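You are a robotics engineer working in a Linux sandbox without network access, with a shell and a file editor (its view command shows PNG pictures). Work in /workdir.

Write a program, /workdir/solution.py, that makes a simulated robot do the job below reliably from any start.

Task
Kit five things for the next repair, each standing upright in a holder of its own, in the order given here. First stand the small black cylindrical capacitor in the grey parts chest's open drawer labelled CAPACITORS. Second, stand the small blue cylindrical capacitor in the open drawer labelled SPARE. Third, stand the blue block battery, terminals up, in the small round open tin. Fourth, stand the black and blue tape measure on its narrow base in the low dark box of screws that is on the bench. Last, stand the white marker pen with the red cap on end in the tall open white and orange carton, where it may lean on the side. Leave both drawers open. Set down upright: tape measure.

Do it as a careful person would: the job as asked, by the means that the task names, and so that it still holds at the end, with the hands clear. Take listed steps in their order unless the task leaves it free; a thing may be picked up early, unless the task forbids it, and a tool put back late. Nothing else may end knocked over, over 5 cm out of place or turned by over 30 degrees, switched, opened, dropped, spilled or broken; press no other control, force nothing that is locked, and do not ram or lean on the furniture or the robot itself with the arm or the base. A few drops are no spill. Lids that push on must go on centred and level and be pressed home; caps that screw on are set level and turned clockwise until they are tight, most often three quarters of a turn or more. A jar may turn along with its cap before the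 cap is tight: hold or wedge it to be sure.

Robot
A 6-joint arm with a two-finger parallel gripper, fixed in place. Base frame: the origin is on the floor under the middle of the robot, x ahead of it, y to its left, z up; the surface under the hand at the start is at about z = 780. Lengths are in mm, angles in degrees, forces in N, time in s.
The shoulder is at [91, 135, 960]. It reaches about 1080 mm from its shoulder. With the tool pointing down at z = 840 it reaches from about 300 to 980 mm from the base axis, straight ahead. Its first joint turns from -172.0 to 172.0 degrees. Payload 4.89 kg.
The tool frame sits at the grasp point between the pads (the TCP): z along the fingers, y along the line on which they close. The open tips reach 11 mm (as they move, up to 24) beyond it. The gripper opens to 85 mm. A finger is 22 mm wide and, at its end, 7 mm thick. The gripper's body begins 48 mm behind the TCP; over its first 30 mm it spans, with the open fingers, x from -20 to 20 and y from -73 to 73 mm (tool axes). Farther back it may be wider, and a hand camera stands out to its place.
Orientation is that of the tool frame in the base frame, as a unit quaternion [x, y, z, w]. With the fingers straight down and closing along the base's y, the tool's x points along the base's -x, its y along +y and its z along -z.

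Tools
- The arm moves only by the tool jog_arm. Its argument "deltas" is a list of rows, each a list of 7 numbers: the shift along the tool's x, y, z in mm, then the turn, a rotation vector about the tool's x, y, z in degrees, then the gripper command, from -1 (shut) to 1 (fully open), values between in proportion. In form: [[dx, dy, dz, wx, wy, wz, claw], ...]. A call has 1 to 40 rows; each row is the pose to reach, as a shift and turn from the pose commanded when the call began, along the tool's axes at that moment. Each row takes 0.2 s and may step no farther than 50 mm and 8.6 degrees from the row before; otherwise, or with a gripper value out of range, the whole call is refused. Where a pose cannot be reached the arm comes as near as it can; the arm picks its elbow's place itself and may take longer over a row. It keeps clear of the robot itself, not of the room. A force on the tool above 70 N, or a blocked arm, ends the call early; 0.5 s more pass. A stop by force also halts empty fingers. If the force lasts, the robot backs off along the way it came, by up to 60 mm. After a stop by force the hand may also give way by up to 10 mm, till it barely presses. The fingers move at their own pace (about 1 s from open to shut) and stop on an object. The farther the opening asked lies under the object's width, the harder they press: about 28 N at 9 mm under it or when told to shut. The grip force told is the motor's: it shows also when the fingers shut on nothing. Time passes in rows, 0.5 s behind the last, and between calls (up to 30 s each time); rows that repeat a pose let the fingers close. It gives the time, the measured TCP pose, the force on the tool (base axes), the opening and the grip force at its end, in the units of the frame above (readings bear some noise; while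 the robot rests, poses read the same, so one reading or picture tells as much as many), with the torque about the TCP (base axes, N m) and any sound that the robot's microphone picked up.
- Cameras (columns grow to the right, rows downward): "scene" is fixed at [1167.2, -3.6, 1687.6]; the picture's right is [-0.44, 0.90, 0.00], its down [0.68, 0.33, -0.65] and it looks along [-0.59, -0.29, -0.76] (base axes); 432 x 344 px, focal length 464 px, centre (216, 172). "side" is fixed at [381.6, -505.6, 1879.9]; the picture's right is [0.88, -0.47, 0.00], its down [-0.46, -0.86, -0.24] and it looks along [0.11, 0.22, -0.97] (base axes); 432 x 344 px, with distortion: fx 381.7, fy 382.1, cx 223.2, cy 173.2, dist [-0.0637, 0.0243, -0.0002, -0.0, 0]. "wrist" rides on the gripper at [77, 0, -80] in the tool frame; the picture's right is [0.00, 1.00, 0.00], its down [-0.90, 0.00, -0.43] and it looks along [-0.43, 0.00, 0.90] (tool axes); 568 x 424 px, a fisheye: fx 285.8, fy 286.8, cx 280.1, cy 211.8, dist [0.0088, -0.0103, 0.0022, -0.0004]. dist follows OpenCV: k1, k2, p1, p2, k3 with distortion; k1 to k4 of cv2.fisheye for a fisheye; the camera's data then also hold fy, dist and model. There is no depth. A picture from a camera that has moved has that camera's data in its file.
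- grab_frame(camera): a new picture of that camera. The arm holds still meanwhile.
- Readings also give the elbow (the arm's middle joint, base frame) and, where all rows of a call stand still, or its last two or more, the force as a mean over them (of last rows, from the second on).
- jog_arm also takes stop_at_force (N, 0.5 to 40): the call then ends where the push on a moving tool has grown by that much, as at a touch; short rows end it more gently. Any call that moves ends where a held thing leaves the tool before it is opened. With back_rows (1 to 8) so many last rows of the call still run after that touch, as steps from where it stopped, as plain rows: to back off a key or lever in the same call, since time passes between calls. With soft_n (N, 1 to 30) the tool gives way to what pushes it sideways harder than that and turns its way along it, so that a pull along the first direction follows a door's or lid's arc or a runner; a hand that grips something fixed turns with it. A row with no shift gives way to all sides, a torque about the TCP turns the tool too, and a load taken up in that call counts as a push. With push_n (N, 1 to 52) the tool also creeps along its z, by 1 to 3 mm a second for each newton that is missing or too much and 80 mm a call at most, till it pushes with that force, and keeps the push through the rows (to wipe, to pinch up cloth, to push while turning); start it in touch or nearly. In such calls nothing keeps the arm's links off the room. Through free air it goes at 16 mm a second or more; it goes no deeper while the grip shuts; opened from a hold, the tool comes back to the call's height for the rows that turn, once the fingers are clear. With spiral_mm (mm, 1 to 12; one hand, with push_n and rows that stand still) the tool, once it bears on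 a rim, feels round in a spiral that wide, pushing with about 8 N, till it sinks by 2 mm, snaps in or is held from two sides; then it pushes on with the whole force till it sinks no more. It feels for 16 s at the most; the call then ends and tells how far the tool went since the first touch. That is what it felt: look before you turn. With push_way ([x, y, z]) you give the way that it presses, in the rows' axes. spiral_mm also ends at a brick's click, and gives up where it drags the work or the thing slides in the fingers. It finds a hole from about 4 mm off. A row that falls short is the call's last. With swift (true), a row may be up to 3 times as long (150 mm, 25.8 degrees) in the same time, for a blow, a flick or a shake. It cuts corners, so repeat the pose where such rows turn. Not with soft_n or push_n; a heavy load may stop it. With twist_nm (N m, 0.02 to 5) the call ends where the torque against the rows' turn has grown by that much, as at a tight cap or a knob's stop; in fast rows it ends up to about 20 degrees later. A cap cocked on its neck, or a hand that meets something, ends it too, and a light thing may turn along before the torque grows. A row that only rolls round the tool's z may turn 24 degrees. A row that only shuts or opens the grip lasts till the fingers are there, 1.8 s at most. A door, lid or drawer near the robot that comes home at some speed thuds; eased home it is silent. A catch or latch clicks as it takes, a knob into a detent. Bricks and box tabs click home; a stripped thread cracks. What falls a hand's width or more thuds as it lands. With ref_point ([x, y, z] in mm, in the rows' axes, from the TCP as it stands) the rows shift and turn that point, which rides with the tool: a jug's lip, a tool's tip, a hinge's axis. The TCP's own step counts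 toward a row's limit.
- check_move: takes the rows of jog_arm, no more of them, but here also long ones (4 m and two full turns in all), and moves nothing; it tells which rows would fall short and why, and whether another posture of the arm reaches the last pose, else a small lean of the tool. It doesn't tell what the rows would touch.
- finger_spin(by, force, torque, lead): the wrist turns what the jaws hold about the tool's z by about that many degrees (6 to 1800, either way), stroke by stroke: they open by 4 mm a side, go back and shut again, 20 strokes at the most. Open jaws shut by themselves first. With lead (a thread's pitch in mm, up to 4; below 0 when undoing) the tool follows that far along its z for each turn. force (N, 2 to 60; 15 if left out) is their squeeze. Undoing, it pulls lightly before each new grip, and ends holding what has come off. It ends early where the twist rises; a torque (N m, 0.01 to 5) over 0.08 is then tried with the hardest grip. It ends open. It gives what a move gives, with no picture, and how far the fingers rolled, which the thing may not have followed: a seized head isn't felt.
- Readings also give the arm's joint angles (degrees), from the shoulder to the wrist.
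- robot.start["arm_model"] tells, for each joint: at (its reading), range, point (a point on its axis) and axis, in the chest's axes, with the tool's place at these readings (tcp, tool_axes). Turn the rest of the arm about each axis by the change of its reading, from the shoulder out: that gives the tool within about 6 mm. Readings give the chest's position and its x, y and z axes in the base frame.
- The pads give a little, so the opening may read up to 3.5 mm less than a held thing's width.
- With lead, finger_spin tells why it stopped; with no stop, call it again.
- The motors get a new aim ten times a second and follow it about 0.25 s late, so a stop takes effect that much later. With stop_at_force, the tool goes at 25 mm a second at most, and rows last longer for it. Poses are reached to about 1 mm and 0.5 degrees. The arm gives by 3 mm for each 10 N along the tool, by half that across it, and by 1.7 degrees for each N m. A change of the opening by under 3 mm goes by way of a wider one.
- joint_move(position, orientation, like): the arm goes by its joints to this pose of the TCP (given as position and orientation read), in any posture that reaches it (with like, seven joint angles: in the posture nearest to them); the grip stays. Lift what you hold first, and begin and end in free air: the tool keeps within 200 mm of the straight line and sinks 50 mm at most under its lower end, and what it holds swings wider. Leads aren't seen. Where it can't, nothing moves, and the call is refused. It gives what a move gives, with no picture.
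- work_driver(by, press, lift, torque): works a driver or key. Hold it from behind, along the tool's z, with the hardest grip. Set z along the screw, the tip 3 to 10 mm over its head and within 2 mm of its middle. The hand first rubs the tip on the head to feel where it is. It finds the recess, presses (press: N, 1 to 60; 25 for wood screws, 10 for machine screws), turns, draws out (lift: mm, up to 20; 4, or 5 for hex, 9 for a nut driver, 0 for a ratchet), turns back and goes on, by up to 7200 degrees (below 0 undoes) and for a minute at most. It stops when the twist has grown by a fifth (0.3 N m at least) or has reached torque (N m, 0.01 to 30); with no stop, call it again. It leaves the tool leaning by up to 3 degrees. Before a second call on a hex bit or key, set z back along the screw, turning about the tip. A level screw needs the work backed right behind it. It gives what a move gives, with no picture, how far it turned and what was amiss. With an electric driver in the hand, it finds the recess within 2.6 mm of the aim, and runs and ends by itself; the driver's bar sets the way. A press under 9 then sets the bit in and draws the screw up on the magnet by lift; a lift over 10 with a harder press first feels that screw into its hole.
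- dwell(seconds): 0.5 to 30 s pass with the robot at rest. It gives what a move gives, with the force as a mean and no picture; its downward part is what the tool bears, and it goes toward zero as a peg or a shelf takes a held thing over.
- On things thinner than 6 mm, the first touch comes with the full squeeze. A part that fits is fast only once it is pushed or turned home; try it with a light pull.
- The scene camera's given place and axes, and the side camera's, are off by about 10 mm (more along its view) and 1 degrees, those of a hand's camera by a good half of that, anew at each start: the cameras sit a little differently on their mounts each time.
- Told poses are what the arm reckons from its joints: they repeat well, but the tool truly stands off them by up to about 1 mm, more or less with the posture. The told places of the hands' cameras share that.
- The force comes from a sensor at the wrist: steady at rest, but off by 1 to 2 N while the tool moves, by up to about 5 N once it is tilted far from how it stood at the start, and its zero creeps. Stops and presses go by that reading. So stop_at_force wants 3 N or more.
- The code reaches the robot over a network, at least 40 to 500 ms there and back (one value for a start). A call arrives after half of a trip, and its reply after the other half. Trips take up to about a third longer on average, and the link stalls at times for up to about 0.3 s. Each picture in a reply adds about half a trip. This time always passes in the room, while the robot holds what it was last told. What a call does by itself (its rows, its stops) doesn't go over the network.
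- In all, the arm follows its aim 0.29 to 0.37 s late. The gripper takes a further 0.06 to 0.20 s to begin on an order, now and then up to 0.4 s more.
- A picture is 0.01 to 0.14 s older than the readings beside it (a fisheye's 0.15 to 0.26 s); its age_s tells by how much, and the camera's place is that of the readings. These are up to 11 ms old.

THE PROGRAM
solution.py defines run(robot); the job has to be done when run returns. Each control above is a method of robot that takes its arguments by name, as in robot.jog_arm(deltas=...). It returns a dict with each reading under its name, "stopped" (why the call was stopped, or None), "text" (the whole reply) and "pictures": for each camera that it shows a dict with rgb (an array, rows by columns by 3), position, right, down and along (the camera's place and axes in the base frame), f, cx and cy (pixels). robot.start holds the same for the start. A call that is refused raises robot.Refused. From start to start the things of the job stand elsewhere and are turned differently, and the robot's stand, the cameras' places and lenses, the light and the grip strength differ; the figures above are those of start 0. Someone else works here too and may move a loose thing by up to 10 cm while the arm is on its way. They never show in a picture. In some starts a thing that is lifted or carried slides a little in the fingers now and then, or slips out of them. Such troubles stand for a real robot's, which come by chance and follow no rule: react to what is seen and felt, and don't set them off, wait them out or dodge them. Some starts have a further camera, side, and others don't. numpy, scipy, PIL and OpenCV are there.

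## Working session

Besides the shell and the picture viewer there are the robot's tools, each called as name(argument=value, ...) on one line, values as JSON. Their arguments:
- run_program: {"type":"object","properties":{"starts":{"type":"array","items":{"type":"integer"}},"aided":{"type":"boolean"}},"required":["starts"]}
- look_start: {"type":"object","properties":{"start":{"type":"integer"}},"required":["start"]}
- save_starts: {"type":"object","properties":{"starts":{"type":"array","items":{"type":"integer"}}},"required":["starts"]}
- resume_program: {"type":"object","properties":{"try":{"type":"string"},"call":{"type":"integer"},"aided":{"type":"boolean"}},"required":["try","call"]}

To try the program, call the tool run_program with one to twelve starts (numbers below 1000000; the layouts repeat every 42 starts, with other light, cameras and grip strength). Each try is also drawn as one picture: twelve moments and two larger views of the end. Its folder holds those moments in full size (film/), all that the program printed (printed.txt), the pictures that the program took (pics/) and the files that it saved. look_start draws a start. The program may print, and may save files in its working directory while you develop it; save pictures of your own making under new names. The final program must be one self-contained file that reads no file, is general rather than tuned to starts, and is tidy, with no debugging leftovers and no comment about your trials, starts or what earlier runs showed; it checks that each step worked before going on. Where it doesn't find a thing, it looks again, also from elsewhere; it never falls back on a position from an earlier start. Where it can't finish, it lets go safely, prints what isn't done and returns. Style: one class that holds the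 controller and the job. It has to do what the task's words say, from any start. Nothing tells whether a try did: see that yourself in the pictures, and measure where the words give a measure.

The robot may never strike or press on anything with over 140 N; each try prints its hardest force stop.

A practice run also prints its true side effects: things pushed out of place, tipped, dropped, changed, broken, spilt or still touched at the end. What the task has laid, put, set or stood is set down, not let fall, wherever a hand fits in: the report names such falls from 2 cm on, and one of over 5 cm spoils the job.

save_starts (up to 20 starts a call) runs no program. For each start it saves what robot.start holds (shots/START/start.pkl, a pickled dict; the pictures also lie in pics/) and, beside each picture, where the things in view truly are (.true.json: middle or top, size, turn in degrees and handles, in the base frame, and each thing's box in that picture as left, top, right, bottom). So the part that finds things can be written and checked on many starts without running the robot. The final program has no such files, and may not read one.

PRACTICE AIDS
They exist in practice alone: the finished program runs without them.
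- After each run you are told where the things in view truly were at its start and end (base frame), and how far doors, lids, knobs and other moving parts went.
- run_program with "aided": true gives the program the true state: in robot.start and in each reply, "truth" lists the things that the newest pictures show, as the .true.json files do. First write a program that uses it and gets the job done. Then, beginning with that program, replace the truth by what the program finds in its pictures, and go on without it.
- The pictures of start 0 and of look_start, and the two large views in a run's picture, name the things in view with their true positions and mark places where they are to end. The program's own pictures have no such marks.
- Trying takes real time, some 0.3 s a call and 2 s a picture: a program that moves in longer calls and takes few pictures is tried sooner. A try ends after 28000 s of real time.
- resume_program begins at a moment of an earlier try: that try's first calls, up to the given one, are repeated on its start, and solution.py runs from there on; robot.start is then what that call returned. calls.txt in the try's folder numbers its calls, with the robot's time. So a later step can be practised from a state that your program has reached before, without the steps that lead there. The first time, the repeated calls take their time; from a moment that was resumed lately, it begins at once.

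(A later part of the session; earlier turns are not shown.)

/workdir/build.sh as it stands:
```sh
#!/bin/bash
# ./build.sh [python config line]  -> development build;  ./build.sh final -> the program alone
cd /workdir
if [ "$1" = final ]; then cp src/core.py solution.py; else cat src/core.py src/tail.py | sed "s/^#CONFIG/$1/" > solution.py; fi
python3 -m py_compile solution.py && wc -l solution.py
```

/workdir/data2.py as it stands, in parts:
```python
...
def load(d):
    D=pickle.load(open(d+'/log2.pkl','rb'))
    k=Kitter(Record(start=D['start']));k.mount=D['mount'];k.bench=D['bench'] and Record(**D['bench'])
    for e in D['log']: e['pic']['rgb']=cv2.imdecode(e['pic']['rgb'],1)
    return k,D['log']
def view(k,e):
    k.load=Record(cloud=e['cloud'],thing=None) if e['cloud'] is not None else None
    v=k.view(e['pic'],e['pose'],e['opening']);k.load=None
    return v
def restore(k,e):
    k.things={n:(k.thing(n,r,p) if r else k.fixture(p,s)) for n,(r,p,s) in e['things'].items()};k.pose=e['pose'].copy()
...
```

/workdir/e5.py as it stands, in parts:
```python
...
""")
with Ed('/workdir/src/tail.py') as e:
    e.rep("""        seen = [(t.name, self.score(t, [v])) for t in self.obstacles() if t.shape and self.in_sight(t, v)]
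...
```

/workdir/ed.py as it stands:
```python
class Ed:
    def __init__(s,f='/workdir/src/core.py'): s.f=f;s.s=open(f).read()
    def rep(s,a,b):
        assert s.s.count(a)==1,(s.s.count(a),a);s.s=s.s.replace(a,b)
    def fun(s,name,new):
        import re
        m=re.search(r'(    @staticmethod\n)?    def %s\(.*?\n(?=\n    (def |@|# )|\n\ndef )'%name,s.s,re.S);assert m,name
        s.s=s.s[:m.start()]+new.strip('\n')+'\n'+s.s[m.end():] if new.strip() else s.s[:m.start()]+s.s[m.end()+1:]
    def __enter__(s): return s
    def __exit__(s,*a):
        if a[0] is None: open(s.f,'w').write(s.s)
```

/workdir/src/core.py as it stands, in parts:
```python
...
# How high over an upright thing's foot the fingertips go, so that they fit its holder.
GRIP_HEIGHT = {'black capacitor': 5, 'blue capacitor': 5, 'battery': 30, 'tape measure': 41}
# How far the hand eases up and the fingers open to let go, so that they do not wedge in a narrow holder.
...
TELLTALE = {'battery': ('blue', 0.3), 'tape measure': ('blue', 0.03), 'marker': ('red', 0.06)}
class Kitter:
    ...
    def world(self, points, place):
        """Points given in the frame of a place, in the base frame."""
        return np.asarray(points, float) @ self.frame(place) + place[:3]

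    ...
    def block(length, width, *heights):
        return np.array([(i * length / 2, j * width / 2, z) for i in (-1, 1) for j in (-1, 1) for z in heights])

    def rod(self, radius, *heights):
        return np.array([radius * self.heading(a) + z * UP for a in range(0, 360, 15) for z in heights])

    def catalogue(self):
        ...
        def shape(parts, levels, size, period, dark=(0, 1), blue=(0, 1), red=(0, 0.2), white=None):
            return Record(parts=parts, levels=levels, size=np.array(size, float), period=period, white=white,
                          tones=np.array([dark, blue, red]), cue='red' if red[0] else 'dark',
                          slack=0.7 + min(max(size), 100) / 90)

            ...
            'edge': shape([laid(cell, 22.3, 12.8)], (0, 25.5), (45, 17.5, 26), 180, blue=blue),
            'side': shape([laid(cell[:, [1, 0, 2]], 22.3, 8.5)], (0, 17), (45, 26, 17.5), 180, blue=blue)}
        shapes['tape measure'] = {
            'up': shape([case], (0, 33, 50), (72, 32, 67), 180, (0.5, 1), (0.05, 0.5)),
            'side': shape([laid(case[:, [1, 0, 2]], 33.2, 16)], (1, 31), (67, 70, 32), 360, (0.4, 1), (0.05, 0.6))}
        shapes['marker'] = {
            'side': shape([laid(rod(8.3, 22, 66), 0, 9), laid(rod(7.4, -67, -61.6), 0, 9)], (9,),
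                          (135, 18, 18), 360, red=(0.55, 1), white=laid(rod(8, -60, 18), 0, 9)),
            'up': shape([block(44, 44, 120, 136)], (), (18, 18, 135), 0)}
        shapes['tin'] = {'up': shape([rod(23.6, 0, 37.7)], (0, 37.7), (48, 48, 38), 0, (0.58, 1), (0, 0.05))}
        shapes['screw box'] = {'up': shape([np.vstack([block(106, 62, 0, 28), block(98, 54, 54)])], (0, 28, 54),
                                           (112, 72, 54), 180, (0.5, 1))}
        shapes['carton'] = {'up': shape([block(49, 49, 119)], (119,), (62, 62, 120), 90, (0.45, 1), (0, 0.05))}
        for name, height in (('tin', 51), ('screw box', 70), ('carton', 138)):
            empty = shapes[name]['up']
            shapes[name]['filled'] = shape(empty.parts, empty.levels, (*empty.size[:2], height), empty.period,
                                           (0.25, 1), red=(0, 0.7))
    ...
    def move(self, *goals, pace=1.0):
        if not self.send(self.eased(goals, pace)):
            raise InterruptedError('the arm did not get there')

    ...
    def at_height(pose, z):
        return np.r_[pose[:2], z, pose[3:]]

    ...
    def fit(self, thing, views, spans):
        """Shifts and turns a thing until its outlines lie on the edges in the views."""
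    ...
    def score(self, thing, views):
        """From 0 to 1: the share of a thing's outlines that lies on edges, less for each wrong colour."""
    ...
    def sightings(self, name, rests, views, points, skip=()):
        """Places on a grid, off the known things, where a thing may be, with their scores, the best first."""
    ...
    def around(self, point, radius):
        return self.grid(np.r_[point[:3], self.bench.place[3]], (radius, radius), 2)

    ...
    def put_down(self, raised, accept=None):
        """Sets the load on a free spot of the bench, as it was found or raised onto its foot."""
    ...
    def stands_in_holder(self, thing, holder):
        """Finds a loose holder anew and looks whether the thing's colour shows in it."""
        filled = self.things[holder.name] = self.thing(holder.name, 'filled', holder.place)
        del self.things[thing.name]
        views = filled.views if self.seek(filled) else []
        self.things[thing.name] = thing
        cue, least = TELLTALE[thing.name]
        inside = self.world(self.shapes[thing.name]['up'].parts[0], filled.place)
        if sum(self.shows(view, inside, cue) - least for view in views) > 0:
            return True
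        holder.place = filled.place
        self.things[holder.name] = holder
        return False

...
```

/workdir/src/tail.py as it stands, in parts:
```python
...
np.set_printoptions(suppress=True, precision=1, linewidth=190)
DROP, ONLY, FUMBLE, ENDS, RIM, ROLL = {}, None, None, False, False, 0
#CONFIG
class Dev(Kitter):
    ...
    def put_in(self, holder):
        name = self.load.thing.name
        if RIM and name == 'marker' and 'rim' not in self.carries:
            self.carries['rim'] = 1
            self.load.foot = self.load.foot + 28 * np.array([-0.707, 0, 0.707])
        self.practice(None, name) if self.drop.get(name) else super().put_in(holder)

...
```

View /workdir/v/a.png

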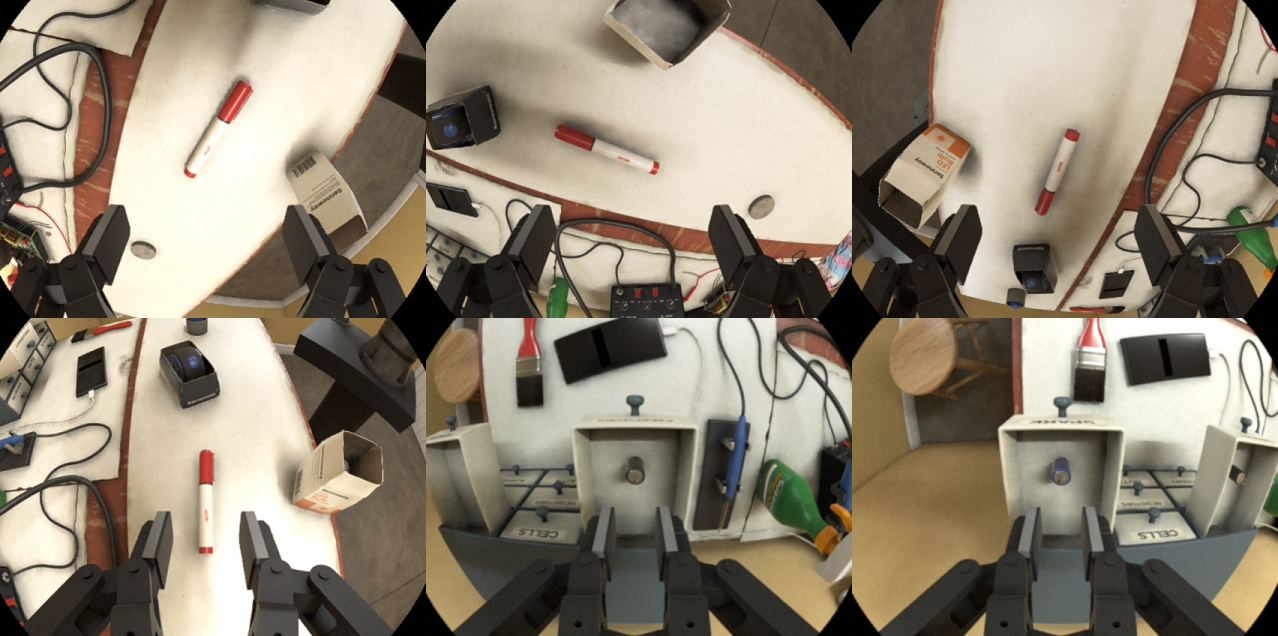

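```bash
cd /workdir && python3 - <<'E'
from ed import Ed
with Ed() as e:
    e.rep("""            'up': shape([block(44, 44, 120, 136)], (), (18, 18, 135), 0)}""",
"""            'up': shape([rod(8.3, 89.5, 133.5)], (89.5, 133.5), (18, 18, 135), 0, red=(0.55, 1), white=rod(8, 8, 85)),
            'stowed': shape([block(44, 44, 120, 136)], (), (18, 18, 135), 0)}""")
    e.rep("""'battery': 30, 'tape measure': 41}""","""'battery': 30, 'tape measure': 41, 'marker': 118}""")
    e.rep("""        cue, least = TELLTALE[thing.name]
        inside = self.world(self.shapes[thing.name]['up'].parts[0], filled.place)""",
"""        cue, least = TELLTALE[thing.name]
        shapes = self.shapes[thing.name]
        inside = self.world(shapes.get('stowed', shapes['up']).parts[0], filled.place)""")
s=open('/workdir/src/tail.py').read()
if 'STAND' not in s:
    s=s.replace("DROP, ONLY, FUMBLE, ENDS, RIM, ROLL = {}, None, None, False, False, 0","DROP, ONLY, FUMBLE, ENDS, RIM, ROLL, STAND = {}, None, None, False, False, 0, False")
    s=s.replace("""        if RIM and name == 'marker'""","""        if STAND and name == 'marker' and 'stand' not in self.carries:
            self.carries['stand'] = 1
            thing = self.load.thing
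            self.put_down(True)
            self.move(self.at_height(self.pose, self.pose[2] + 20))
            vars(thing).update(vars(self.thing(name, 'side', thing.place + [25, -20, 0, 0])))
            raise InterruptedError('practice: stood on the bench')
        if RIM and name == 'marker'""")
    open('/workdir/src/tail.py','w').write(s)
E
awk 'length>120' src/core.py; ./build.sh "STAND, ONLY = True, ['marker']"
```

```text
1386 solution.py
```

run_program(starts=[40,172,177,171], aided=true)

```text
start 40: the program ran to its end; ended at 371 s after 156 calls; force stops 0; side effects: none; picture: runs/032_start40/film.png
truly, at the start (base frame, mm): capacitor middle [302.0, -234.0, 798.0], turned -155.0 degrees; capacitors drawer top [658.0, -573.0, 900.0], turned -135.0 degrees; capacitor middle [301.0, -335.0, 798.0], turned -176.0 degrees; spare drawer top [523.0, -707.0, 900.0], turned -135.0 degrees; block battery middle [454.0, -117.0, 804.0], turned 2.0 degrees; small tin middle [311.0, -404.0, 799.0], turned 17.0 degrees; tape measure middle [594.0, -273.0, 813.0], turned 75.0 degrees; box of wood screws middle [455.0, -300.0, 806.0], turned -114.0 degrees; marker pen middle [566.0, -170.0, 789.0], turned -143.0 degrees; light bulb box middle [491.0, -30.0, 839.0], turned 112.0 degrees; wooden stand middle [1776.0, 626.0, 415.0], turned -76.0 degrees; alcohol spray bottle trigger middle [848.0, -424.0, 960.0], turned to -0.0 degrees (shut 0.0, open 20.0)
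truly, at the end (base frame, mm): capacitor middle [302.0, -234.0, 798.0], turned -155.0 degrees; capacitors drawer top [658.0, -573.0, 900.0], turned -135.0 degrees; capacitor middle [301.0, -335.0, 798.0], turned -176.0 degrees; spare drawer top [523.0, -707.0, 900.0], turned -135.0 degrees; block battery middle [454.0, -117.0, 804.0], turned 2.0 degrees; small tin middle [311.0, -404.0, 799.0], turned 17.0 degrees; tape measure middle [594.0, -273.0, 813.0], turned 75.0 degrees; box of wood screws middle [455.0, -300.0, 806.0], turned -114.0 degrees; marker pen middle [510.0, -91.0, 850.0], turned -7.0 degrees; light bulb box middle [508.0, -95.0, 839.0], turned 115.0 degrees; wooden stand middle [1776.0, 626.0, 415.0], turned -76.0 degrees; alcohol spray bottle trigger middle [848.0, -424.0, 960.0], turned to -0.0 degrees (shut 0.0, open 20.0)
truly, parts that move: alcohol spray bottle trigger turns from 0 (shut) to 20 (open) degrees: -0 at the start, -0 to -0 on the way, -0 at the end; air flow knob turns from 0 (shut) to 270 (open) degrees: 135 at the start, 135 to 135 on the way, 135 at the end; iron heat knob turns from 0 (shut) to 270 (open) degrees: 0 at the start, 0 to 0 on the way, 0 at the end; air heat knob turns from 0 (shut) to 270 (open) degrees: 0 at the start, 0 to 0 on the way, 0 at the end; right bench drawer slides from 0 (shut) to 300 (open) mm: 0 at the start, 0 to 0 on the way, 0 at the end; capacitors drawer slides from 0 (shut) to 105 (open) mm: 105 at the start, 105 to 105 on the way, 105 at the end; spare drawer slides from 0 (shut) to 105 (open) mm: 105 at the start, 105 to 105 on the way, 105 at the end; cells drawer slides from 0 (shut) to 105 (open) mm: 0 at the start, 0 to 0 on the way, 0 at the end

























































































































































































































































































































































































































































































































































































































































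








































































































































































































































































































































































































































































































































































































































































































































































































































































































































































































































































































































































































































































































































































































































































































































































































































































































































































































































































































































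.

start 172: the program ran to its end; ended at 201 s after 85 calls; force stops 0; side effects: none; picture: runs/032_start172/film.png
truly, at the start (base frame, mm): capacitor middle [286.0, -263.0, 798.0], turned -67.0 degrees; capacitors drawer top [693.0, -537.0, 900.0], turned -135.0 degrees; capacitor middle [286.0, -390.0, 798.0], turned 90.0 degrees; spare drawer top [559.0, -672.0, 900.0], turned -135.0 degrees; block battery middle [465.0, -289.0, 804.0], turned -118.0 degrees; small tin middle [306.0, -450.0, 799.0], turned 153.0 degrees; tape measure middle [394.0, -126.0, 813.0], turned 151.0 degrees; box of wood screws middle [534.0, -333.0, 806.0], turned -152.0 degrees; marker pen middle [747.0, 210.0, 789.0], turned -157.0 degrees; light bulb box middle [651.0, -186.0, 839.0], turned -160.0 degrees; wooden stand middle [1811.0, 661.0, 415.0], turned -76.0 degrees; charging plug middle [616.0, -401.0, 784.0], turned 150.0 degrees
truly, at the end (base frame, mm): capacitor middle [286.0, -263.0, 798.0], turned -67.0 degrees; capacitors drawer top [693.0, -537.0, 900.0], turned -135.0 degrees; capacitor middle [286.0, -390.0, 798.0], turned 90.0 degrees; spare drawer top [559.0, -672.0, 900.0], turned -135.0 degrees; block battery middle [465.0, -289.0, 804.0], turned -118.0 degrees; small tin middle [306.0, -450.0, 799.0], turned 153.0 degrees; tape measure middle [394.0, -126.0, 813.0], turned 151.0 degrees; box of wood screws middle [534.0, -333.0, 806.0], turned -152.0 degrees; marker pen middle [652.0, -184.0, 850.0], turned -173.0 degrees; light bulb box middle [651.0, -186.0, 839.0], turned -160.0 degrees; wooden stand middle [1811.0, 661.0, 415.0], turned -76.0 degrees; charging plug middle [616.0, -401.0, 784.0], turned 150.0 degrees
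truly, parts that move: air heat knob turns from 0 (shut) to 270 (open) degrees: 0 at the start, 0 to 0 on the way, 0 at the end; air flow knob turns from 0 (shut) to 270 (open) degrees: 135 at the start, 135 to 135 on the way, 135 at the end; iron heat knob turns from 0 (shut) to 270 (open) degrees: 0 at the start, 0 to 0 on the way, 0 at the end; air switch turns from -12 (shut) to 12 (open) degrees: -12 at the start, -12 to -12 on the way, -12 at the end; alcohol spray bottle trigger turns from 0 (shut) to 20 (open) degrees: -0 at the start, -0 to -0 on the way, -0 at the end; capacitors drawer slides from 0 (shut) to 105 (open) mm: 105 at the start, 105 to 105 on the way, 105 at the end; spare drawer slides from 0 (shut) to 105 (open) mm: 105 at the start, 105 to 105 on the way, 105 at the end; cells drawer slides from 0 (shut) to 105 (open) mm: 0 at the start, 0 to 0 on the way, 0 at the end


















































































































































































































































































































































































































































































































































































































































































































































































































































































































































































































































































































































































































































































































































































































































































































































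















































































































































































































































































































































































































































































































































































































































































































































































































































































































































































































































.

start 177: the program ran to its end; ended at 184 s after 86 calls; force stops 0; side effects: none; picture: runs/032_start177/film.png
truly, at the start (base frame, mm): capacitor middle [444.0, -140.0, 798.0], turned -119.0 degrees; capacitors drawer top [729.0, -572.0, 900.0], turned -135.0 degrees; capacitor middle [434.0, -317.0, 798.0], turned -85.0 degrees; spare drawer top [594.0, -707.0, 900.0], turned -135.0 degrees; block battery middle [547.0, -369.0, 804.0], turned 44.0 degrees; small tin middle [369.0, -270.0, 799.0], turned -84.0 degrees; tape measure middle [618.0, 0.0, 813.0], turned -43.0 degrees; box of wood screws middle [603.0, -294.0, 806.0], turned 116.0 degrees; marker pen middle [557.0, -139.0, 789.0], turned 81.0 degrees; light bulb box middle [812.0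, -35.0, 839.0], turned 138.0 degrees; wooden stand middle [1846.0, 626.0, 415.0], turned -76.0 degrees
truly, at the end (base frame, mm): capacitor middle [444.0, -140.0, 798.0], turned -119.0 degrees; capacitors drawer top [729.0, -572.0, 900.0], turned -135.0 degrees; capacitor middle [434.0, -317.0, 798.0], turned -85.0 degrees; spare drawer top [594.0, -707.0, 900.0], turned -135.0 degrees; block battery middle [547.0, -369.0, 804.0], turned 44.0 degrees; small tin middle [369.0, -270.0, 799.0], turned -84.0 degrees; tape measure middle [619.0, -1.0, 813.0], turned -43.0 degrees; box of wood screws middle [603.0, -294.0, 806.0], turned 116.0 degrees; marker pen middle [811.0, -35.0, 850.0], turned 99.0 degrees; light bulb box middle [812.0, -35.0, 839.0], turned 138.0 degrees; wooden stand middle [1846.0, 626.0, 415.0], turned -76.0 degrees
truly, parts that move: air heat knob turns from 0 (shut) to 270 (open) degrees: 0 at the start, 0 to 0 on the way, 0 at the end; air flow knob turns from 0 (shut) to 270 (open) degrees: 135 at the start, 135 to 135 on the way, 135 at the end; iron heat knob turns from 0 (shut) to 270 (open) degrees: 0 at the start, 0 to 0 on the way, 0 at the end; alcohol spray bottle trigger turns from 0 (shut) to 20 (open) degrees: -0 at the start, -0 to -0 on the way, -0 at the end; right bench drawer slides from 0 (shut) to 300 (open) mm: 0 at the start, 0 to 0 on the way, 0 at the end; capacitors drawer slides from 0 (shut) to 105 (open) mm: 105 at the start, 105 to 105 on the way, 105 at the end; spare drawer slides from 0 (shut) to 105 (open) mm: 105 at the start, 105 to 105 on the way, 105 at the end; cells drawer slides from 0 (shut) to 105 (open) mm: 0 at the start, 0 to 0 on the way, 0 at the end




























































































































































































































































































































































































































































































































































































































































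





































































































































































































































































































































































































































































































































































































































































































































































































































































































































































































































































































































































































































































































































































































































































































































































































































































































































































































































































































































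.

start 171: the program ran to its end; ended at 266 s after 104 calls; force stops 0; side effects: none; picture: runs/032_start171/film.png
truly, at the start (base frame, mm): capacitor middle [312.0, -337.0, 798.0], turned 166.0 degrees; capacitors drawer top [693.0, -537.0, 900.0], turned -135.0 degrees; capacitor middle [378.0, -495.0, 798.0], turned -1.0 degrees; spare drawer top [559.0, -672.0, 900.0], turned -135.0 degrees; block battery middle [465.0, -195.0, 804.0], turned -52.0 degrees; small tin middle [288.0, -223.0, 799.0], turned 117.0 degrees; tape measure middle [360.0, -173.0, 813.0], turned 68.0 degrees; box of wood screws middle [374.0, -395.0, 806.0], turned -134.0 degrees; marker pen middle [777.0, 220.0, 789.0], turned -6.0 degrees; light bulb box middle [615.0, -76.0, 839.0], turned 170.0 degrees; wooden stand middle [1811.0, 661.0, 415.0], turned -76.0 degrees; paint brush middle [481.0, -551.0, 787.0], turned -47.0 degrees; mobile phone middle [576.0, -470.0, 784.0], turned 150.0 degrees; spare drawer middle [569.0, -683.0, 913.0], slid to 105.0 (shut 0.0, open 105.0); charging plug middle [616.0, -401.0, 784.0], turned 150.0 degrees; capacitors drawer middle [704.0, -548.0, 913.0], slid to 105.0 (shut 0.0, open 105.0)
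truly, at the end (base frame, mm): capacitor middle [312.0, -337.0, 798.0], turned 166.0 degrees; capacitors drawer top [693.0, -537.0, 900.0], turned -135.0 degrees; capacitor middle [378.0, -495.0, 798.0], turned -1.0 degrees; spare drawer top [559.0, -672.0, 900.0], turned -135.0 degrees; block battery middle [465.0, -195.0, 804.0], turned -52.0 degrees; small tin middle [288.0, -223.0, 799.0], turned 117.0 degrees; tape measure middle [360.0, -173.0, 813.0], turned 68.0 degrees; box of wood screws middle [374.0, -395.0, 806.0], turned -134.0 degrees; marker pen middle [614.0, -77.0, 850.0], turned 14.0 degrees; light bulb box middle [615.0, -76.0, 839.0], turned 170.0 degrees; wooden stand middle [1811.0, 661.0, 415.0], turned -76.0 degrees; paint brush middle [481.0, -551.0, 787.0], turned -47.0 degrees; mobile phone middle [576.0, -470.0, 784.0], turned 150.0 degrees; spare drawer middle [569.0, -683.0, 913.0], slid to 105.0 (shut 0.0, open 105.0); charging plug middle [616.0, -401.0, 784.0], turned 150.0 degrees; capacitors drawer middle [704.0, -548.0, 913.0], slid to 105.0 (shut 0.0, open 105.0)
truly, parts that move: spare drawer slides from 0 (shut) to 105 (open) mm: 105 at the start, 105 to 105 on the way, 105 at the end; capacitors drawer slides from 0 (shut) to 105 (open) mm: 105 at the start, 105 to 105 on the way, 105 at the end; air heat knob turns from 0 (shut) to 270 (open) degrees: 0 at the start, 0 to 0 on the way, 0 at the end; air flow knob turns from 0 (shut) to 270 (open) degrees: 135 at the start, 135 to 135 on the way, 135 at the end; iron heat knob turns from 0 (shut) to 270 (open) degrees: 0 at the start, 0 to 0 on the way, 0 at the end; air switch turns from -12 (shut) to 12 (open) degrees: -12 at the start, -12 to -12 on the way, -12 at the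 end; right bench drawer slides from 0 (shut) to 300 (open) mm: 0 at the start, 0 to 0 on the way, 0 at the end; cells drawer slides from 0 (shut) to 105 (open) mm: 0 at the start, 0 to 0 on the way, 0 at the end











































































































































































































































































































































































































































































































































































































































































































































































































































































































































































































































































































































































































































































































































































































































































































































































































































































































































































































































































































































































































































































































































































































































































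






















































































































































































































































































































.
```

```bash
cd /workdir && for s in runs/032_start*; do echo == $s; grep -v '^$' $s/printed.txt | awk '/practice: stood/{c++} c>=1' | grep -E "Trying|PICK|AFTER|SEE marker|CONFIRM|SOUGHT|stopped|pick set_grip|Stopped|hear|SHOWS" | cut -c1-170; done
```

```text
== runs/032_start171
Trying again: practice: stood on the bench.
  SEE marker 3 up [754.  -3. -46.] 1.00 | up [922.  74. -46.] 0.12 | up [754. -25. -46.] 0.06
SOUGHT marker up [753.7  -3.2 780.  -46. ] 1.00 ERR [1.7 0.8] 0.0 tilt 90 [752.0, -4.0, 847.0]
PICK marker up [753.7  -3.2 922.4 -46.    0.    0. ] 38.0 gap 60.5
  SEE marker 1 up [753.  -2. -46.] 1.00 | side [755.  -8. -38.] 0.34 | side [748.  -2. -38.] 0.24
  CONFIRM marker True 1.00 by [-0.6  1.   0. ] ERR [1.1 1.8] 0.0 tilt 90
  SEE marker 1 up [753.  -3. -46.] 1.00 | side [752.  -7. -37.] 0.36 | side [758.  -2. 302.] 0.34
  CONFIRM marker True 1.00 by [ 0.  -0.4  0. ] ERR [1.1 1.5] 0.0 tilt 90
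    t206.5 pick set_grip [753.   -2.5 922.7 -46.1   0.2   0.2] off [-0.  -0.   0.1] F [0.2, -0.2, 0.2] w 20.3  
  CONFIRM carton True 0.99 by [-3.   0.6 -0.3] ERR [-1.5  0.5] 1.0 tilt 0
  CONFIRM carton True 0.99 by [ 0.6  0.  -1.3] ERR [-0.9  0.5] -0.3 tilt 0
    t235.3 lower creep [614.7 -75.7 925.   -8.6   0.1  -0.2] off [0.7 0.1 7.8] F [0.9, -0.5, 0.1] w 20.3 stopped in row 15: the force on the tool changed b 
AFTER [('marker', [614.0, -77.0, 850.0], 90), ('carton', [615.0, -76.0, 839.0], 0)]
SOUGHT carton filled [616.7 -76.  780.  -10. ] 0.83 ERR [ 1.7 -0. ] -0.0 tilt 0 [615.0, -76.0, 839.0]
  SHOWS red 0.300
  SHOWS red 0.433
  SHOWS red 0.306
== runs/032_start172
Trying again: practice: stood on the bench.
  SEE marker 3 up [727.  87. -45.] 1.00 | side [ 783. -117.  223.] 0.00 | side [ 758. -141.  226.] 0.00
SOUGHT marker up [727.4  87.2 780.  -45.5] 1.00 ERR [ 0.4 -1.8] 0.0 tilt 90 [727.0, 89.0, 847.0]
PICK marker up [727.4  87.2 922.4 -45.5   0.    0. ] 38.0 gap 175.4
  SEE marker 1 up [727.  88. -45.] 1.00 | up [736.  81. -45.] 0.37 | side [732.  88. -54.] 0.35
  CONFIRM marker True 1.00 by [-0.4  1.   0. ] ERR [-0.  -0.8] 0.0 tilt 90
  SEE marker 1 up [727.  88. -45.] 1.00 | side [727.  82. -32.] 0.38 | side [732.  87. 307.] 0.36
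  CONFIRM marker True 1.00 by [0. 0. 0.] ERR [-0.  -0.8] 0.0 tilt 90
    t147.0 pick set_grip [726.9  88.2 922.3 -45.5   0.    0.3] off [-0.  -0.1 -0. ] F [0.3, -0.7, 0.6] w 17.5  
  CONFIRM carton True 0.98 by [1. 1. 0.] ERR [0. 1.] 0.5 tilt 0
  CONFIRM carton True 0.91 by [ 0.4 -0.4  1. ] ERR [0.4 0.6] 1.5 tilt 0
    t174.7 lower creep [ 650.7 -185.1  925.2  -69.9   -0.1   -0.1] off [-0.4  0.   8.4] F [0.8, -1.0, 0.6] w 17.5 stopped in row 15: the force on the tool changed b 
AFTER [('marker', [652.0, -184.0, 850.0], 90), ('carton', [651.0, -186.0, 839.0], 0)]
SOUGHT carton filled [ 648.9 -186.9  780.    17.9] 0.84 ERR [-2.1 -0.9] -2.1 tilt 0 [651.0, -186.0, 839.0]
  SHOWS red 0.302
  SHOWS red 0.329
  SHOWS red 0.315
== runs/032_start177
Trying again: practice: stood on the bench.
  SEE marker 3 up [ 689. -135.  -46.] 1.00 | side [ 822. -148.  225.] 0.00 | side [ 861. -158.  216.] 0.00
SOUGHT marker up [ 688.9 -135.   780.   -46.5] 1.00 ERR [-1.1  0. ] 0.0 tilt 90 [690.0, -135.0, 847.0]
PICK marker up [ 688.9 -135.   922.4  -46.5    0.     0. ] 38.0 gap 70.6
  SEE marker 1 up [ 688. -134.  -46.] 1.00 | side [ 686. -147.  -31.] 0.35 | side [ 695. -137.  301.] 0.35
  CONFIRM marker True 1.00 by [-1.  1.  0.] ERR [-2.1  1. ] 0.0 tilt 90
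  SEE marker 1 up [ 688. -134.  -46.] 1.00 | up [ 691. -138.  -46.] 0.74 | side [ 694. -136.  300.] 0.36
  CONFIRM marker True 1.00 by [0. 0. 0.] ERR [-2.1  1. ] 0.0 tilt 90
    t135.0 pick set_grip [ 687.9 -134.2  922.1  -46.5    0.    -0.2] off [ 0.  -0.1 -0.1] F [-0.7, -0.3, 0.7] w 18.0  
  CONFIRM carton True 0.99 by [-0.6  0.   0.3] ERR [-1.3  2. ] 0.4 tilt 0
  CONFIRM carton True 0.98 by [ 0.   0.4 -0.5] ERR [-1.3  2.3] -0.1 tilt 0
    t159.2 lower creep [810.  -33.3 924.9 -41.6  -0.   -0.1] off [-0.3 -0.1  8.3] F [-0.1, -0.3, 0.2] w 18.0 stopped in row 16: the force on the tool changed b 
AFTER [('marker', [811.0, -35.0, 850.0], 90), ('carton', [812.0, -35.0, 839.0], 0)]
SOUGHT carton filled [812.5 -33.  780.  -40.6] 0.88 ERR [0.5 2. ] 1.4 tilt 0 [812.0, -35.0, 839.0]
  SHOWS red 0.387
  SHOWS red 0.334
  SHOWS red 0.300
== runs/032_start40
```

```bash
cd /workdir && grep -v '^$' runs/032_start40/printed.txt | awk '/PICK marker/{c++} c>=1' | grep -E "Trying|PICK|AFTER|SOUGHT|Stopped|hear" | cut -c1-190
cat > t32.py <<'E'
from data2 import *
rows=[]
for d in sorted(glob.glob('runs/027_start*')+glob.glob('runs/025_start14*')):
    k,L=load(d)
    for i,e in enumerate(L):
        if e['current']=='marker' and e['cloud'] is None and 'marker' in e['things'] and e['things']['marker'][0]=='side' and e['tag'].split('/')[-1]=='pick':
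            restore(k,e);t=k.things['marker'];v=[view(k,e)]
            g=k.around(t.place,110)
            up=k.sightings('marker',['up'],v,g,[t]);same=k.thing('marker','side',t.place);k.fit(same,v,(4,1.5,.5))
            rows.append((round(up[0].score if up else 0,2),round(k.score(same,v),2),d[-8:],i))
rows.sort(reverse=True);print(len(rows),rows[:8])
E
timeout 550 python3 t32.py
```

```text
PICK marker side [ 617.9 -129.8  807.    38.2  -45.     0. ] 38.0 gap 71.1
Trying again: the marker slipped out of the fingers.
SOUGHT marker side [ 568.2 -171.   780.   216.4] 0.89 ERR [ 0.2 -1. ] 0.4 tilt 0 [568.0, -170.0, 789.0]
PICK marker side [ 621.5 -131.7  807.    36.4  -45.     0. ] 38.0 gap 76.5
Trying again: the marker slipped out of the fingers.
SOUGHT marker side [644.9 -90.4 780.  207.5] 0.85 ERR [-0.1 -1.4] 0.5 tilt 54 [645.0, -89.0, 790.0]
PICK marker side [703.6 -59.9 807.   27.5 -45.    0. ] 38.0 gap 108.0
    t175.7 move move [ 500.5  -54.1 1066.1   22.4   45.3   -0. ] off [ 25.2 -17.    0.2] F [1.7, 5.6, -2.9] w 0.0 stopped in row 31: the held thing left the tool; t ['heard: thud']
Trying again: the marker slipped out of the fingers.
SOUGHT marker side [ 662.9 -160.9  780.   135.8] 0.92 ERR [0.9 0.1] -0.2 tilt 126 [662.0, -161.0, 790.0]
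SOUGHT carton up [509.8 -93.7 780.   25.6] 0.87 ERR [1.8 1.3] 0.6 tilt 0 [508.0, -95.0, 839.0]
PICK marker side [ 662.9 -160.9  807.4  -44.2    0.     0. ] 38.0 gap 25.6
AFTER [('marker', [662.0, -111.0, 790.0], 126), ('carton', [508.0, -95.0, 839.0], 0)]
PICK marker side [629.4 -52.5 805.7 120.  -52.    0. ] 38.0 gap 25.8
AFTER [('marker', [510.0, -91.0, 850.0], 90), ('carton', [508.0, -95.0, 839.0], 0)]
SOUGHT carton filled [509.1 -92.8 780.   23.1] 0.88 ERR [1.1 2.2] -1.9 tilt 0 [508.0, -95.0, 839.0]
56 [(np.float64(0.87), np.float64(1.0), 'start164', 56), (np.float64(0.64), np.float64(1.0), 'start149', 38), (np.float64(0.62), np.float64(1.0), 'start159', 40), (np.float64(0.59), np.float64(1.0), 'start148', 35), (np.float64(0.56), np.float64(1.0), 'start164', 61), (np.float64(0.54), np.float64(1.0), 'start146', 32), (np.float64(0.51), np.float64(1.0), 'start169', 35), (np.float64(0.49), np.float64(1.0), 'start147', 53)]
```

```bash
cd /workdir && cp src/core.py src/core_032.py && ./build.sh "FUMBLE, ONLY = (0.5, 1.0), ['marker']"
```

```text
1386 solution.py
```

run_program(starts=[40,41,170,173,174,176,178,179], aided=true)

```text
start 40: the program ran to its end; ended at 159 s after 66 calls; force stops 0; side effects: none; picture: runs/033_start40/film.png
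truly, at the start (base frame, mm): capacitor middle [302.0, -234.0, 798.0], turned -155.0 degrees; capacitors drawer top [658.0, -573.0, 900.0], turned -135.0 degrees; capacitor middle [301.0, -335.0, 798.0], turned -176.0 degrees; spare drawer top [523.0, -707.0, 900.0], turned -135.0 degrees; block battery middle [454.0, -117.0, 804.0], turned 2.0 degrees; small tin middle [311.0, -404.0, 799.0], turned 17.0 degrees; tape measure middle [594.0, -273.0, 813.0], turned 75.0 degrees; box of wood screws middle [455.0, -300.0, 806.0], turned -114.0 degrees; marker pen middle [566.0, -170.0, 789.0], turned -143.0 degrees; light bulb box middle [491.0, -30.0, 839.0], turned 112.0 degrees; wooden stand middle [1776.0, 626.0, 415.0], turned -76.0 degrees; alcohol spray bottle trigger middle [848.0, -424.0, 960.0], turned to -0.0 degrees (shut 0.0, open 20.0)
truly, at the end (base frame, mm): capacitor middle [302.0, -234.0, 798.0], turned -155.0 degrees; capacitors drawer top [658.0, -573.0, 900.0], turned -135.0 degrees; capacitor middle [301.0, -335.0, 798.0], turned -176.0 degrees; spare drawer top [523.0, -707.0, 900.0], turned -135.0 degrees; block battery middle [454.0, -117.0, 804.0], turned 2.0 degrees; small tin middle [311.0, -404.0, 799.0], turned 17.0 degrees; tape measure middle [594.0, -273.0, 813.0], turned 75.0 degrees; box of wood screws middle [455.0, -300.0, 806.0], turned -114.0 degrees; marker pen middle [563.0, -71.0, 847.0], turned 19.0 degrees; light bulb box middle [491.0, -30.0, 839.0], turned 112.0 degrees; wooden stand middle [1776.0, 626.0, 415.0], turned -76.0 degrees; alcohol spray bottle trigger middle [848.0, -424.0, 960.0], turned to -0.0 degrees (shut 0.0, open 20.0)
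truly, parts that move: alcohol spray bottle trigger turns from 0 (shut) to 20 (open) degrees: -0 at the start, -0 to -0 on the way, -0 at the end; air flow knob turns from 0 (shut) to 270 (open) degrees: 135 at the start, 135 to 135 on the way, 135 at the end; iron heat knob turns from 0 (shut) to 270 (open) degrees: 0 at the start, 0 to 0 on the way, 0 at the end; air heat knob turns from 0 (shut) to 270 (open) degrees: 0 at the start, 0 to 0 on the way, 0 at the end; right bench drawer slides from 0 (shut) to 300 (open) mm: 0 at the start, 0 to 0 on the way, 0 at the end; capacitors drawer slides from 0 (shut) to 105 (open) mm: 105 at the start, 105 to 105 on the way, 105 at the end; spare drawer slides from 0 (shut) to 105 (open) mm: 105 at the start, 105 to 105 on the way, 105 at the end; cells drawer slides from 0 (shut) to 105 (open) mm: 0 at the start, 0 to 0 on the way, 0 at the end























































































































































































































































































































































































































































































































































































































































































































































































































































































































































































































































































































































































































































































































































































































































































































































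










































































































































































































































































































































































































































































































































































































































































































































































































































































































































































































































.

start 41: the program ran to its end; ended at 180 s after 76 calls; force stops 0; side effects: none; picture: runs/033_start41/film.png
truly, at the start (base frame, mm): capacitor middle [362.0, -160.0, 798.0], turned -141.0 degrees; capacitors drawer top [729.0, -502.0, 900.0], turned -135.0 degrees; capacitor middle [423.0, -435.0, 798.0], turned -122.0 degrees; spare drawer top [594.0, -637.0, 900.0], turned -135.0 degrees; block battery middle [575.0, 45.0, 804.0], turned 23.0 degrees; small tin middle [252.0, -276.0, 799.0], turned -43.0 degrees; tape measure middle [651.0, 122.0, 813.0], turned 143.0 degrees; box of wood screws middle [559.0, -139.0, 806.0], turned 80.0 degrees; marker pen middle [742.0, 188.0, 789.0], turned -61.0 degrees; light bulb box middle [736.0, -39.0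, 839.0], turned -111.0 degrees; wooden stand middle [1846.0, 697.0, 415.0], turned -76.0 degrees
truly, at the end (base frame, mm): capacitor middle [362.0, -160.0, 798.0], turned -141.0 degrees; capacitors drawer top [729.0, -502.0, 900.0], turned -135.0 degrees; capacitor middle [423.0, -435.0, 798.0], turned -122.0 degrees; spare drawer top [594.0, -637.0, 900.0], turned -135.0 degrees; block battery middle [575.0, 45.0, 804.0], turned 23.0 degrees; small tin middle [252.0, -276.0, 799.0], turned -43.0 degrees; tape measure middle [651.0, 122.0, 813.0], turned 143.0 degrees; box of wood screws middle [559.0, -139.0, 806.0], turned 80.0 degrees; marker pen middle [737.0, -40.0, 850.0], turned -2.0 degrees; light bulb box middle [736.0, -39.0, 839.0], turned -111.0 degrees; wooden stand middle [1846.0, 697.0, 415.0], turned -76.0 degrees
truly, parts that move: air heat knob turns from 0 (shut) to 270 (open) degrees: 0 at the start, 0 to 0 on the way, 0 at the end; air flow knob turns from 0 (shut) to 270 (open) degrees: 135 at the start, 135 to 135 on the way, 135 at the end; iron heat knob turns from 0 (shut) to 270 (open) degrees: 0 at the start, 0 to 0 on the way, 0 at the end; alcohol spray bottle trigger turns from 0 (shut) to 20 (open) degrees: -0 at the start, -0 to -0 on the way, -0 at the end; right bench drawer slides from 0 (shut) to 300 (open) mm: 0 at the start, 0 to 0 on the way, 0 at the end; capacitors drawer slides from 0 (shut) to 105 (open) mm: 105 at the start, 105 to 105 on the way, 105 at the end; spare drawer slides from 0 (shut) to 105 (open) mm: 105 at the start, 105 to 105 on the way, 105 at the end; cells drawer slides from 0 (shut) to 105 (open) mm: 0 at the start, 0 to 0 on the way, 0 at the end


































































































































































































































































































































































































































































































































































































































































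































































































































































































































































































































































































































































































































































































































































































































































































































































































































































































































































































































































































































































































































































































































































































































































































































































































































































































































































































































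.

start 170: the program ran to its end; ended at 222 s after 108 calls; force stops 0; side effects: none; picture: runs/033_start170/film.png
truly, at the start (base frame, mm): capacitor middle [587.0, -173.0, 798.0], turned -59.0 degrees; capacitors drawer top [764.0, -537.0, 900.0], turned -135.0 degrees; capacitor middle [348.0, -276.0, 798.0], turned 178.0 degrees; spare drawer top [629.0, -672.0, 900.0], turned -135.0 degrees; block battery middle [632.0, -52.0, 804.0], turned 13.0 degrees; small tin middle [465.0, -412.0, 799.0], turned 170.0 degrees; tape measure middle [405.0, -178.0, 813.0], turned 23.0 degrees; box of wood screws middle [508.0, -260.0, 806.0], turned 51.0 degrees; marker pen middle [743.0, 152.0, 789.0], turned -106.0 degrees; light bulb box middle [682.0, -146.0, 839.0], turned -116.0 degrees; wooden stand middle [1882.0, 661.0, 415.0], turned -76.0 degrees
truly, at the end (base frame, mm): capacitor middle [587.0, -173.0, 798.0], turned -59.0 degrees; capacitors drawer top [764.0, -537.0, 900.0], turned -135.0 degrees; capacitor middle [348.0, -276.0, 798.0], turned 178.0 degrees; spare drawer top [629.0, -672.0, 900.0], turned -135.0 degrees; block battery middle [632.0, -52.0, 804.0], turned 13.0 degrees; small tin middle [465.0, -412.0, 799.0], turned 170.0 degrees; tape measure middle [405.0, -178.0, 813.0], turned 23.0 degrees; box of wood screws middle [508.0, -260.0, 806.0], turned 51.0 degrees; marker pen middle [675.0, -153.0, 850.0], turned -85.0 degrees; light bulb box middle [677.0, -152.0, 839.0], turned -116.0 degrees; wooden stand middle [1882.0, 661.0, 415.0], turned -76.0 degrees
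truly, parts that move: air heat knob turns from 0 (shut) to 270 (open) degrees: 0 at the start, 0 to 0 on the way, 0 at the end; air flow knob turns from 0 (shut) to 270 (open) degrees: 135 at the start, 135 to 135 on the way, 135 at the end; iron heat knob turns from 0 (shut) to 270 (open) degrees: 0 at the start, 0 to 0 on the way, 0 at the end; air switch turns from -12 (shut) to 12 (open) degrees: -12 at the start, -12 to -12 on the way, -12 at the end; alcohol spray bottle trigger turns from 0 (shut) to 20 (open) degrees: -0 at the start, -0 to -0 on the way, -0 at the end; right bench drawer slides from 0 (shut) to 300 (open) mm: 0 at the start, 0 to 0 on the way, 0 at the end; capacitors drawer slides from 0 (shut) to 105 (open) mm: 105 at the start, 105 to 105 on the way, 105 at the end; spare drawer slides from 0 (shut) to 105 (open) mm: 105 at the start, 105 to 105 on the way, 105 at the end












































































































































































































































































































































































































































































































































































































































































































































































































































































































































































































































































































































































































































































































































































































































































































































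





















































































































































































































































































































































































































































































































































































































































































































































































































































































































































































































































.

start 173: the program ran to its end; ended at 232 s after 102 calls; force stops 0; side effects: none; picture: runs/033_start173/film.png
truly, at the start (base frame, mm): capacitor middle [473.0, -163.0, 798.0], turned -71.0 degrees; capacitors drawer top [764.0, -608.0, 900.0], turned -135.0 degrees; capacitor middle [337.0, -366.0, 798.0], turned 79.0 degrees; spare drawer top [629.0, -743.0, 900.0], turned -135.0 degrees; block battery middle [390.0, -372.0, 804.0], turned -8.0 degrees; small tin middle [530.0, -322.0, 799.0], turned -91.0 degrees; tape measure middle [552.0, -188.0, 813.0], turned -19.0 degrees; box of wood screws middle [647.0, -282.0, 806.0], turned 49.0 degrees; marker pen middle [665.0, -71.0, 789.0], turned 158.0 degrees; light bulb box middle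 [779.0, -165.0, 839.0], turned -129.0 degrees; wooden stand middle [1882.0, 591.0, 415.0], turned -76.0 degrees
truly, at the end (base frame, mm): capacitor middle [473.0, -163.0, 798.0], turned -71.0 degrees; capacitors drawer top [764.0, -608.0, 900.0], turned -135.0 degrees; capacitor middle [337.0, -366.0, 798.0], turned 79.0 degrees; spare drawer top [629.0, -743.0, 900.0], turned -135.0 degrees; block battery middle [390.0, -372.0, 804.0], turned -8.0 degrees; small tin middle [530.0, -322.0, 799.0], turned -91.0 degrees; tape measure middle [552.0, -188.0, 813.0], turned -19.0 degrees; box of wood screws middle [647.0, -282.0, 806.0], turned 49.0 degrees; marker pen middle [784.0, -160.0, 850.0], turned 50.0 degrees; light bulb box middle [779.0, -165.0, 839.0], turned -129.0 degrees; wooden stand middle [1882.0, 591.0, 415.0], turned -76.0 degrees
truly, parts that move: alcohol spray bottle trigger turns from 0 (shut) to 20 (open) degrees: -0 at the start, -0 to -0 on the way, -0 at the end; air heat knob turns from 0 (shut) to 270 (open) degrees: 0 at the start, 0 to 0 on the way, 0 at the end; air flow knob turns from 0 (shut) to 270 (open) degrees: 135 at the start, 135 to 135 on the way, 135 at the end; iron heat knob turns from 0 (shut) to 270 (open) degrees: 0 at the start, 0 to 0 on the way, 0 at the end; right bench drawer slides from 0 (shut) to 300 (open) mm: 0 at the start, 0 to 0 on the way, 0 at the end; capacitors drawer slides from 0 (shut) to 105 (open) mm: 105 at the start, 105 to 105 on the way, 105 at the end; spare drawer slides from 0 (shut) to 105 (open) mm: 105 at the start, 105 to 105 on the way, 105 at the end; cells drawer slides from 0 (shut) to 105 (open) mm: 0 at the start, 0 to 0 on the way, 0 at the end

















































































































































































































































































































































































































































































































































































































































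
















































































































































































































































































































































































































































































































































































































































































































































































































































































































































































































































































































































































































































































































































































































































































































































































































































































































































































































































































































































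.

start 174: the program ran to its end; ended at 189 s after 76 calls; force stops 0; side effects: none; picture: runs/033_start174/film.png
truly, at the start (base frame, mm): capacitor middle [561.0, -48.0, 798.0], turned 67.0 degrees; capacitors drawer top [764.0, -537.0, 900.0], turned -135.0 degrees; capacitor middle [395.0, -453.0, 798.0], turned 137.0 degrees; spare drawer top [629.0, -672.0, 900.0], turned -135.0 degrees; block battery middle [649.0, -80.0, 804.0], turned 136.0 degrees; small tin middle [518.0, -273.0, 799.0], turned 173.0 degrees; tape measure middle [448.0, -128.0, 813.0], turned 27.0 degrees; box of wood screws middle [598.0, -173.0, 806.0], turned -110.0 degrees; marker pen middle [747.0, 68.0, 789.0], turned 22.0 degrees; light bulb box middle [810.0, -77.0, 839.0], turned 160.0 degrees; wooden stand middle [1882.0, 661.0, 415.0], turned -76.0 degrees; paint brush middle [495.0, -559.0, 787.0], turned -47.0 degrees; spare drawer middle [640.0, -683.0, 913.0], slid to 105.0 (shut 0.0, open 105.0); mobile phone middle [647.0, -470.0, 784.0], turned 150.0 degrees; capacitors drawer middle [775.0, -548.0, 913.0], slid to 105.0 (shut 0.0, open 105.0); charging plug middle [687.0, -401.0, 784.0], turned 150.0 degrees
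truly, at the end (base frame, mm): capacitor middle [561.0, -48.0, 798.0], turned 67.0 degrees; capacitors drawer top [764.0, -537.0, 900.0], turned -135.0 degrees; capacitor middle [395.0, -453.0, 798.0], turned 137.0 degrees; spare drawer top [629.0, -672.0, 900.0], turned -135.0 degrees; block battery middle [649.0, -80.0, 804.0], turned 136.0 degrees; small tin middle [518.0, -273.0, 799.0], turned 173.0 degrees; tape measure middle [448.0, -128.0, 813.0], turned 27.0 degrees; box of wood screws middle [598.0, -173.0, 806.0], turned -110.0 degrees; marker pen middle [812.0, -72.0, 850.0], turned 91.0 degrees; light bulb box middle [810.0, -77.0, 839.0], turned 160.0 degrees; wooden stand middle [1882.0, 661.0, 415.0], turned -76.0 degrees; paint brush middle [495.0, -559.0, 787.0], turned -47.0 degrees; spare drawer middle [640.0, -683.0, 913.0], slid to 105.0 (shut 0.0, open 105.0); mobile phone middle [647.0, -470.0, 784.0], turned 150.0 degrees; capacitors drawer middle [775.0, -548.0, 913.0], slid to 105.0 (shut 0.0, open 105.0); charging plug middle [687.0, -401.0, 784.0], turned 150.0 degrees
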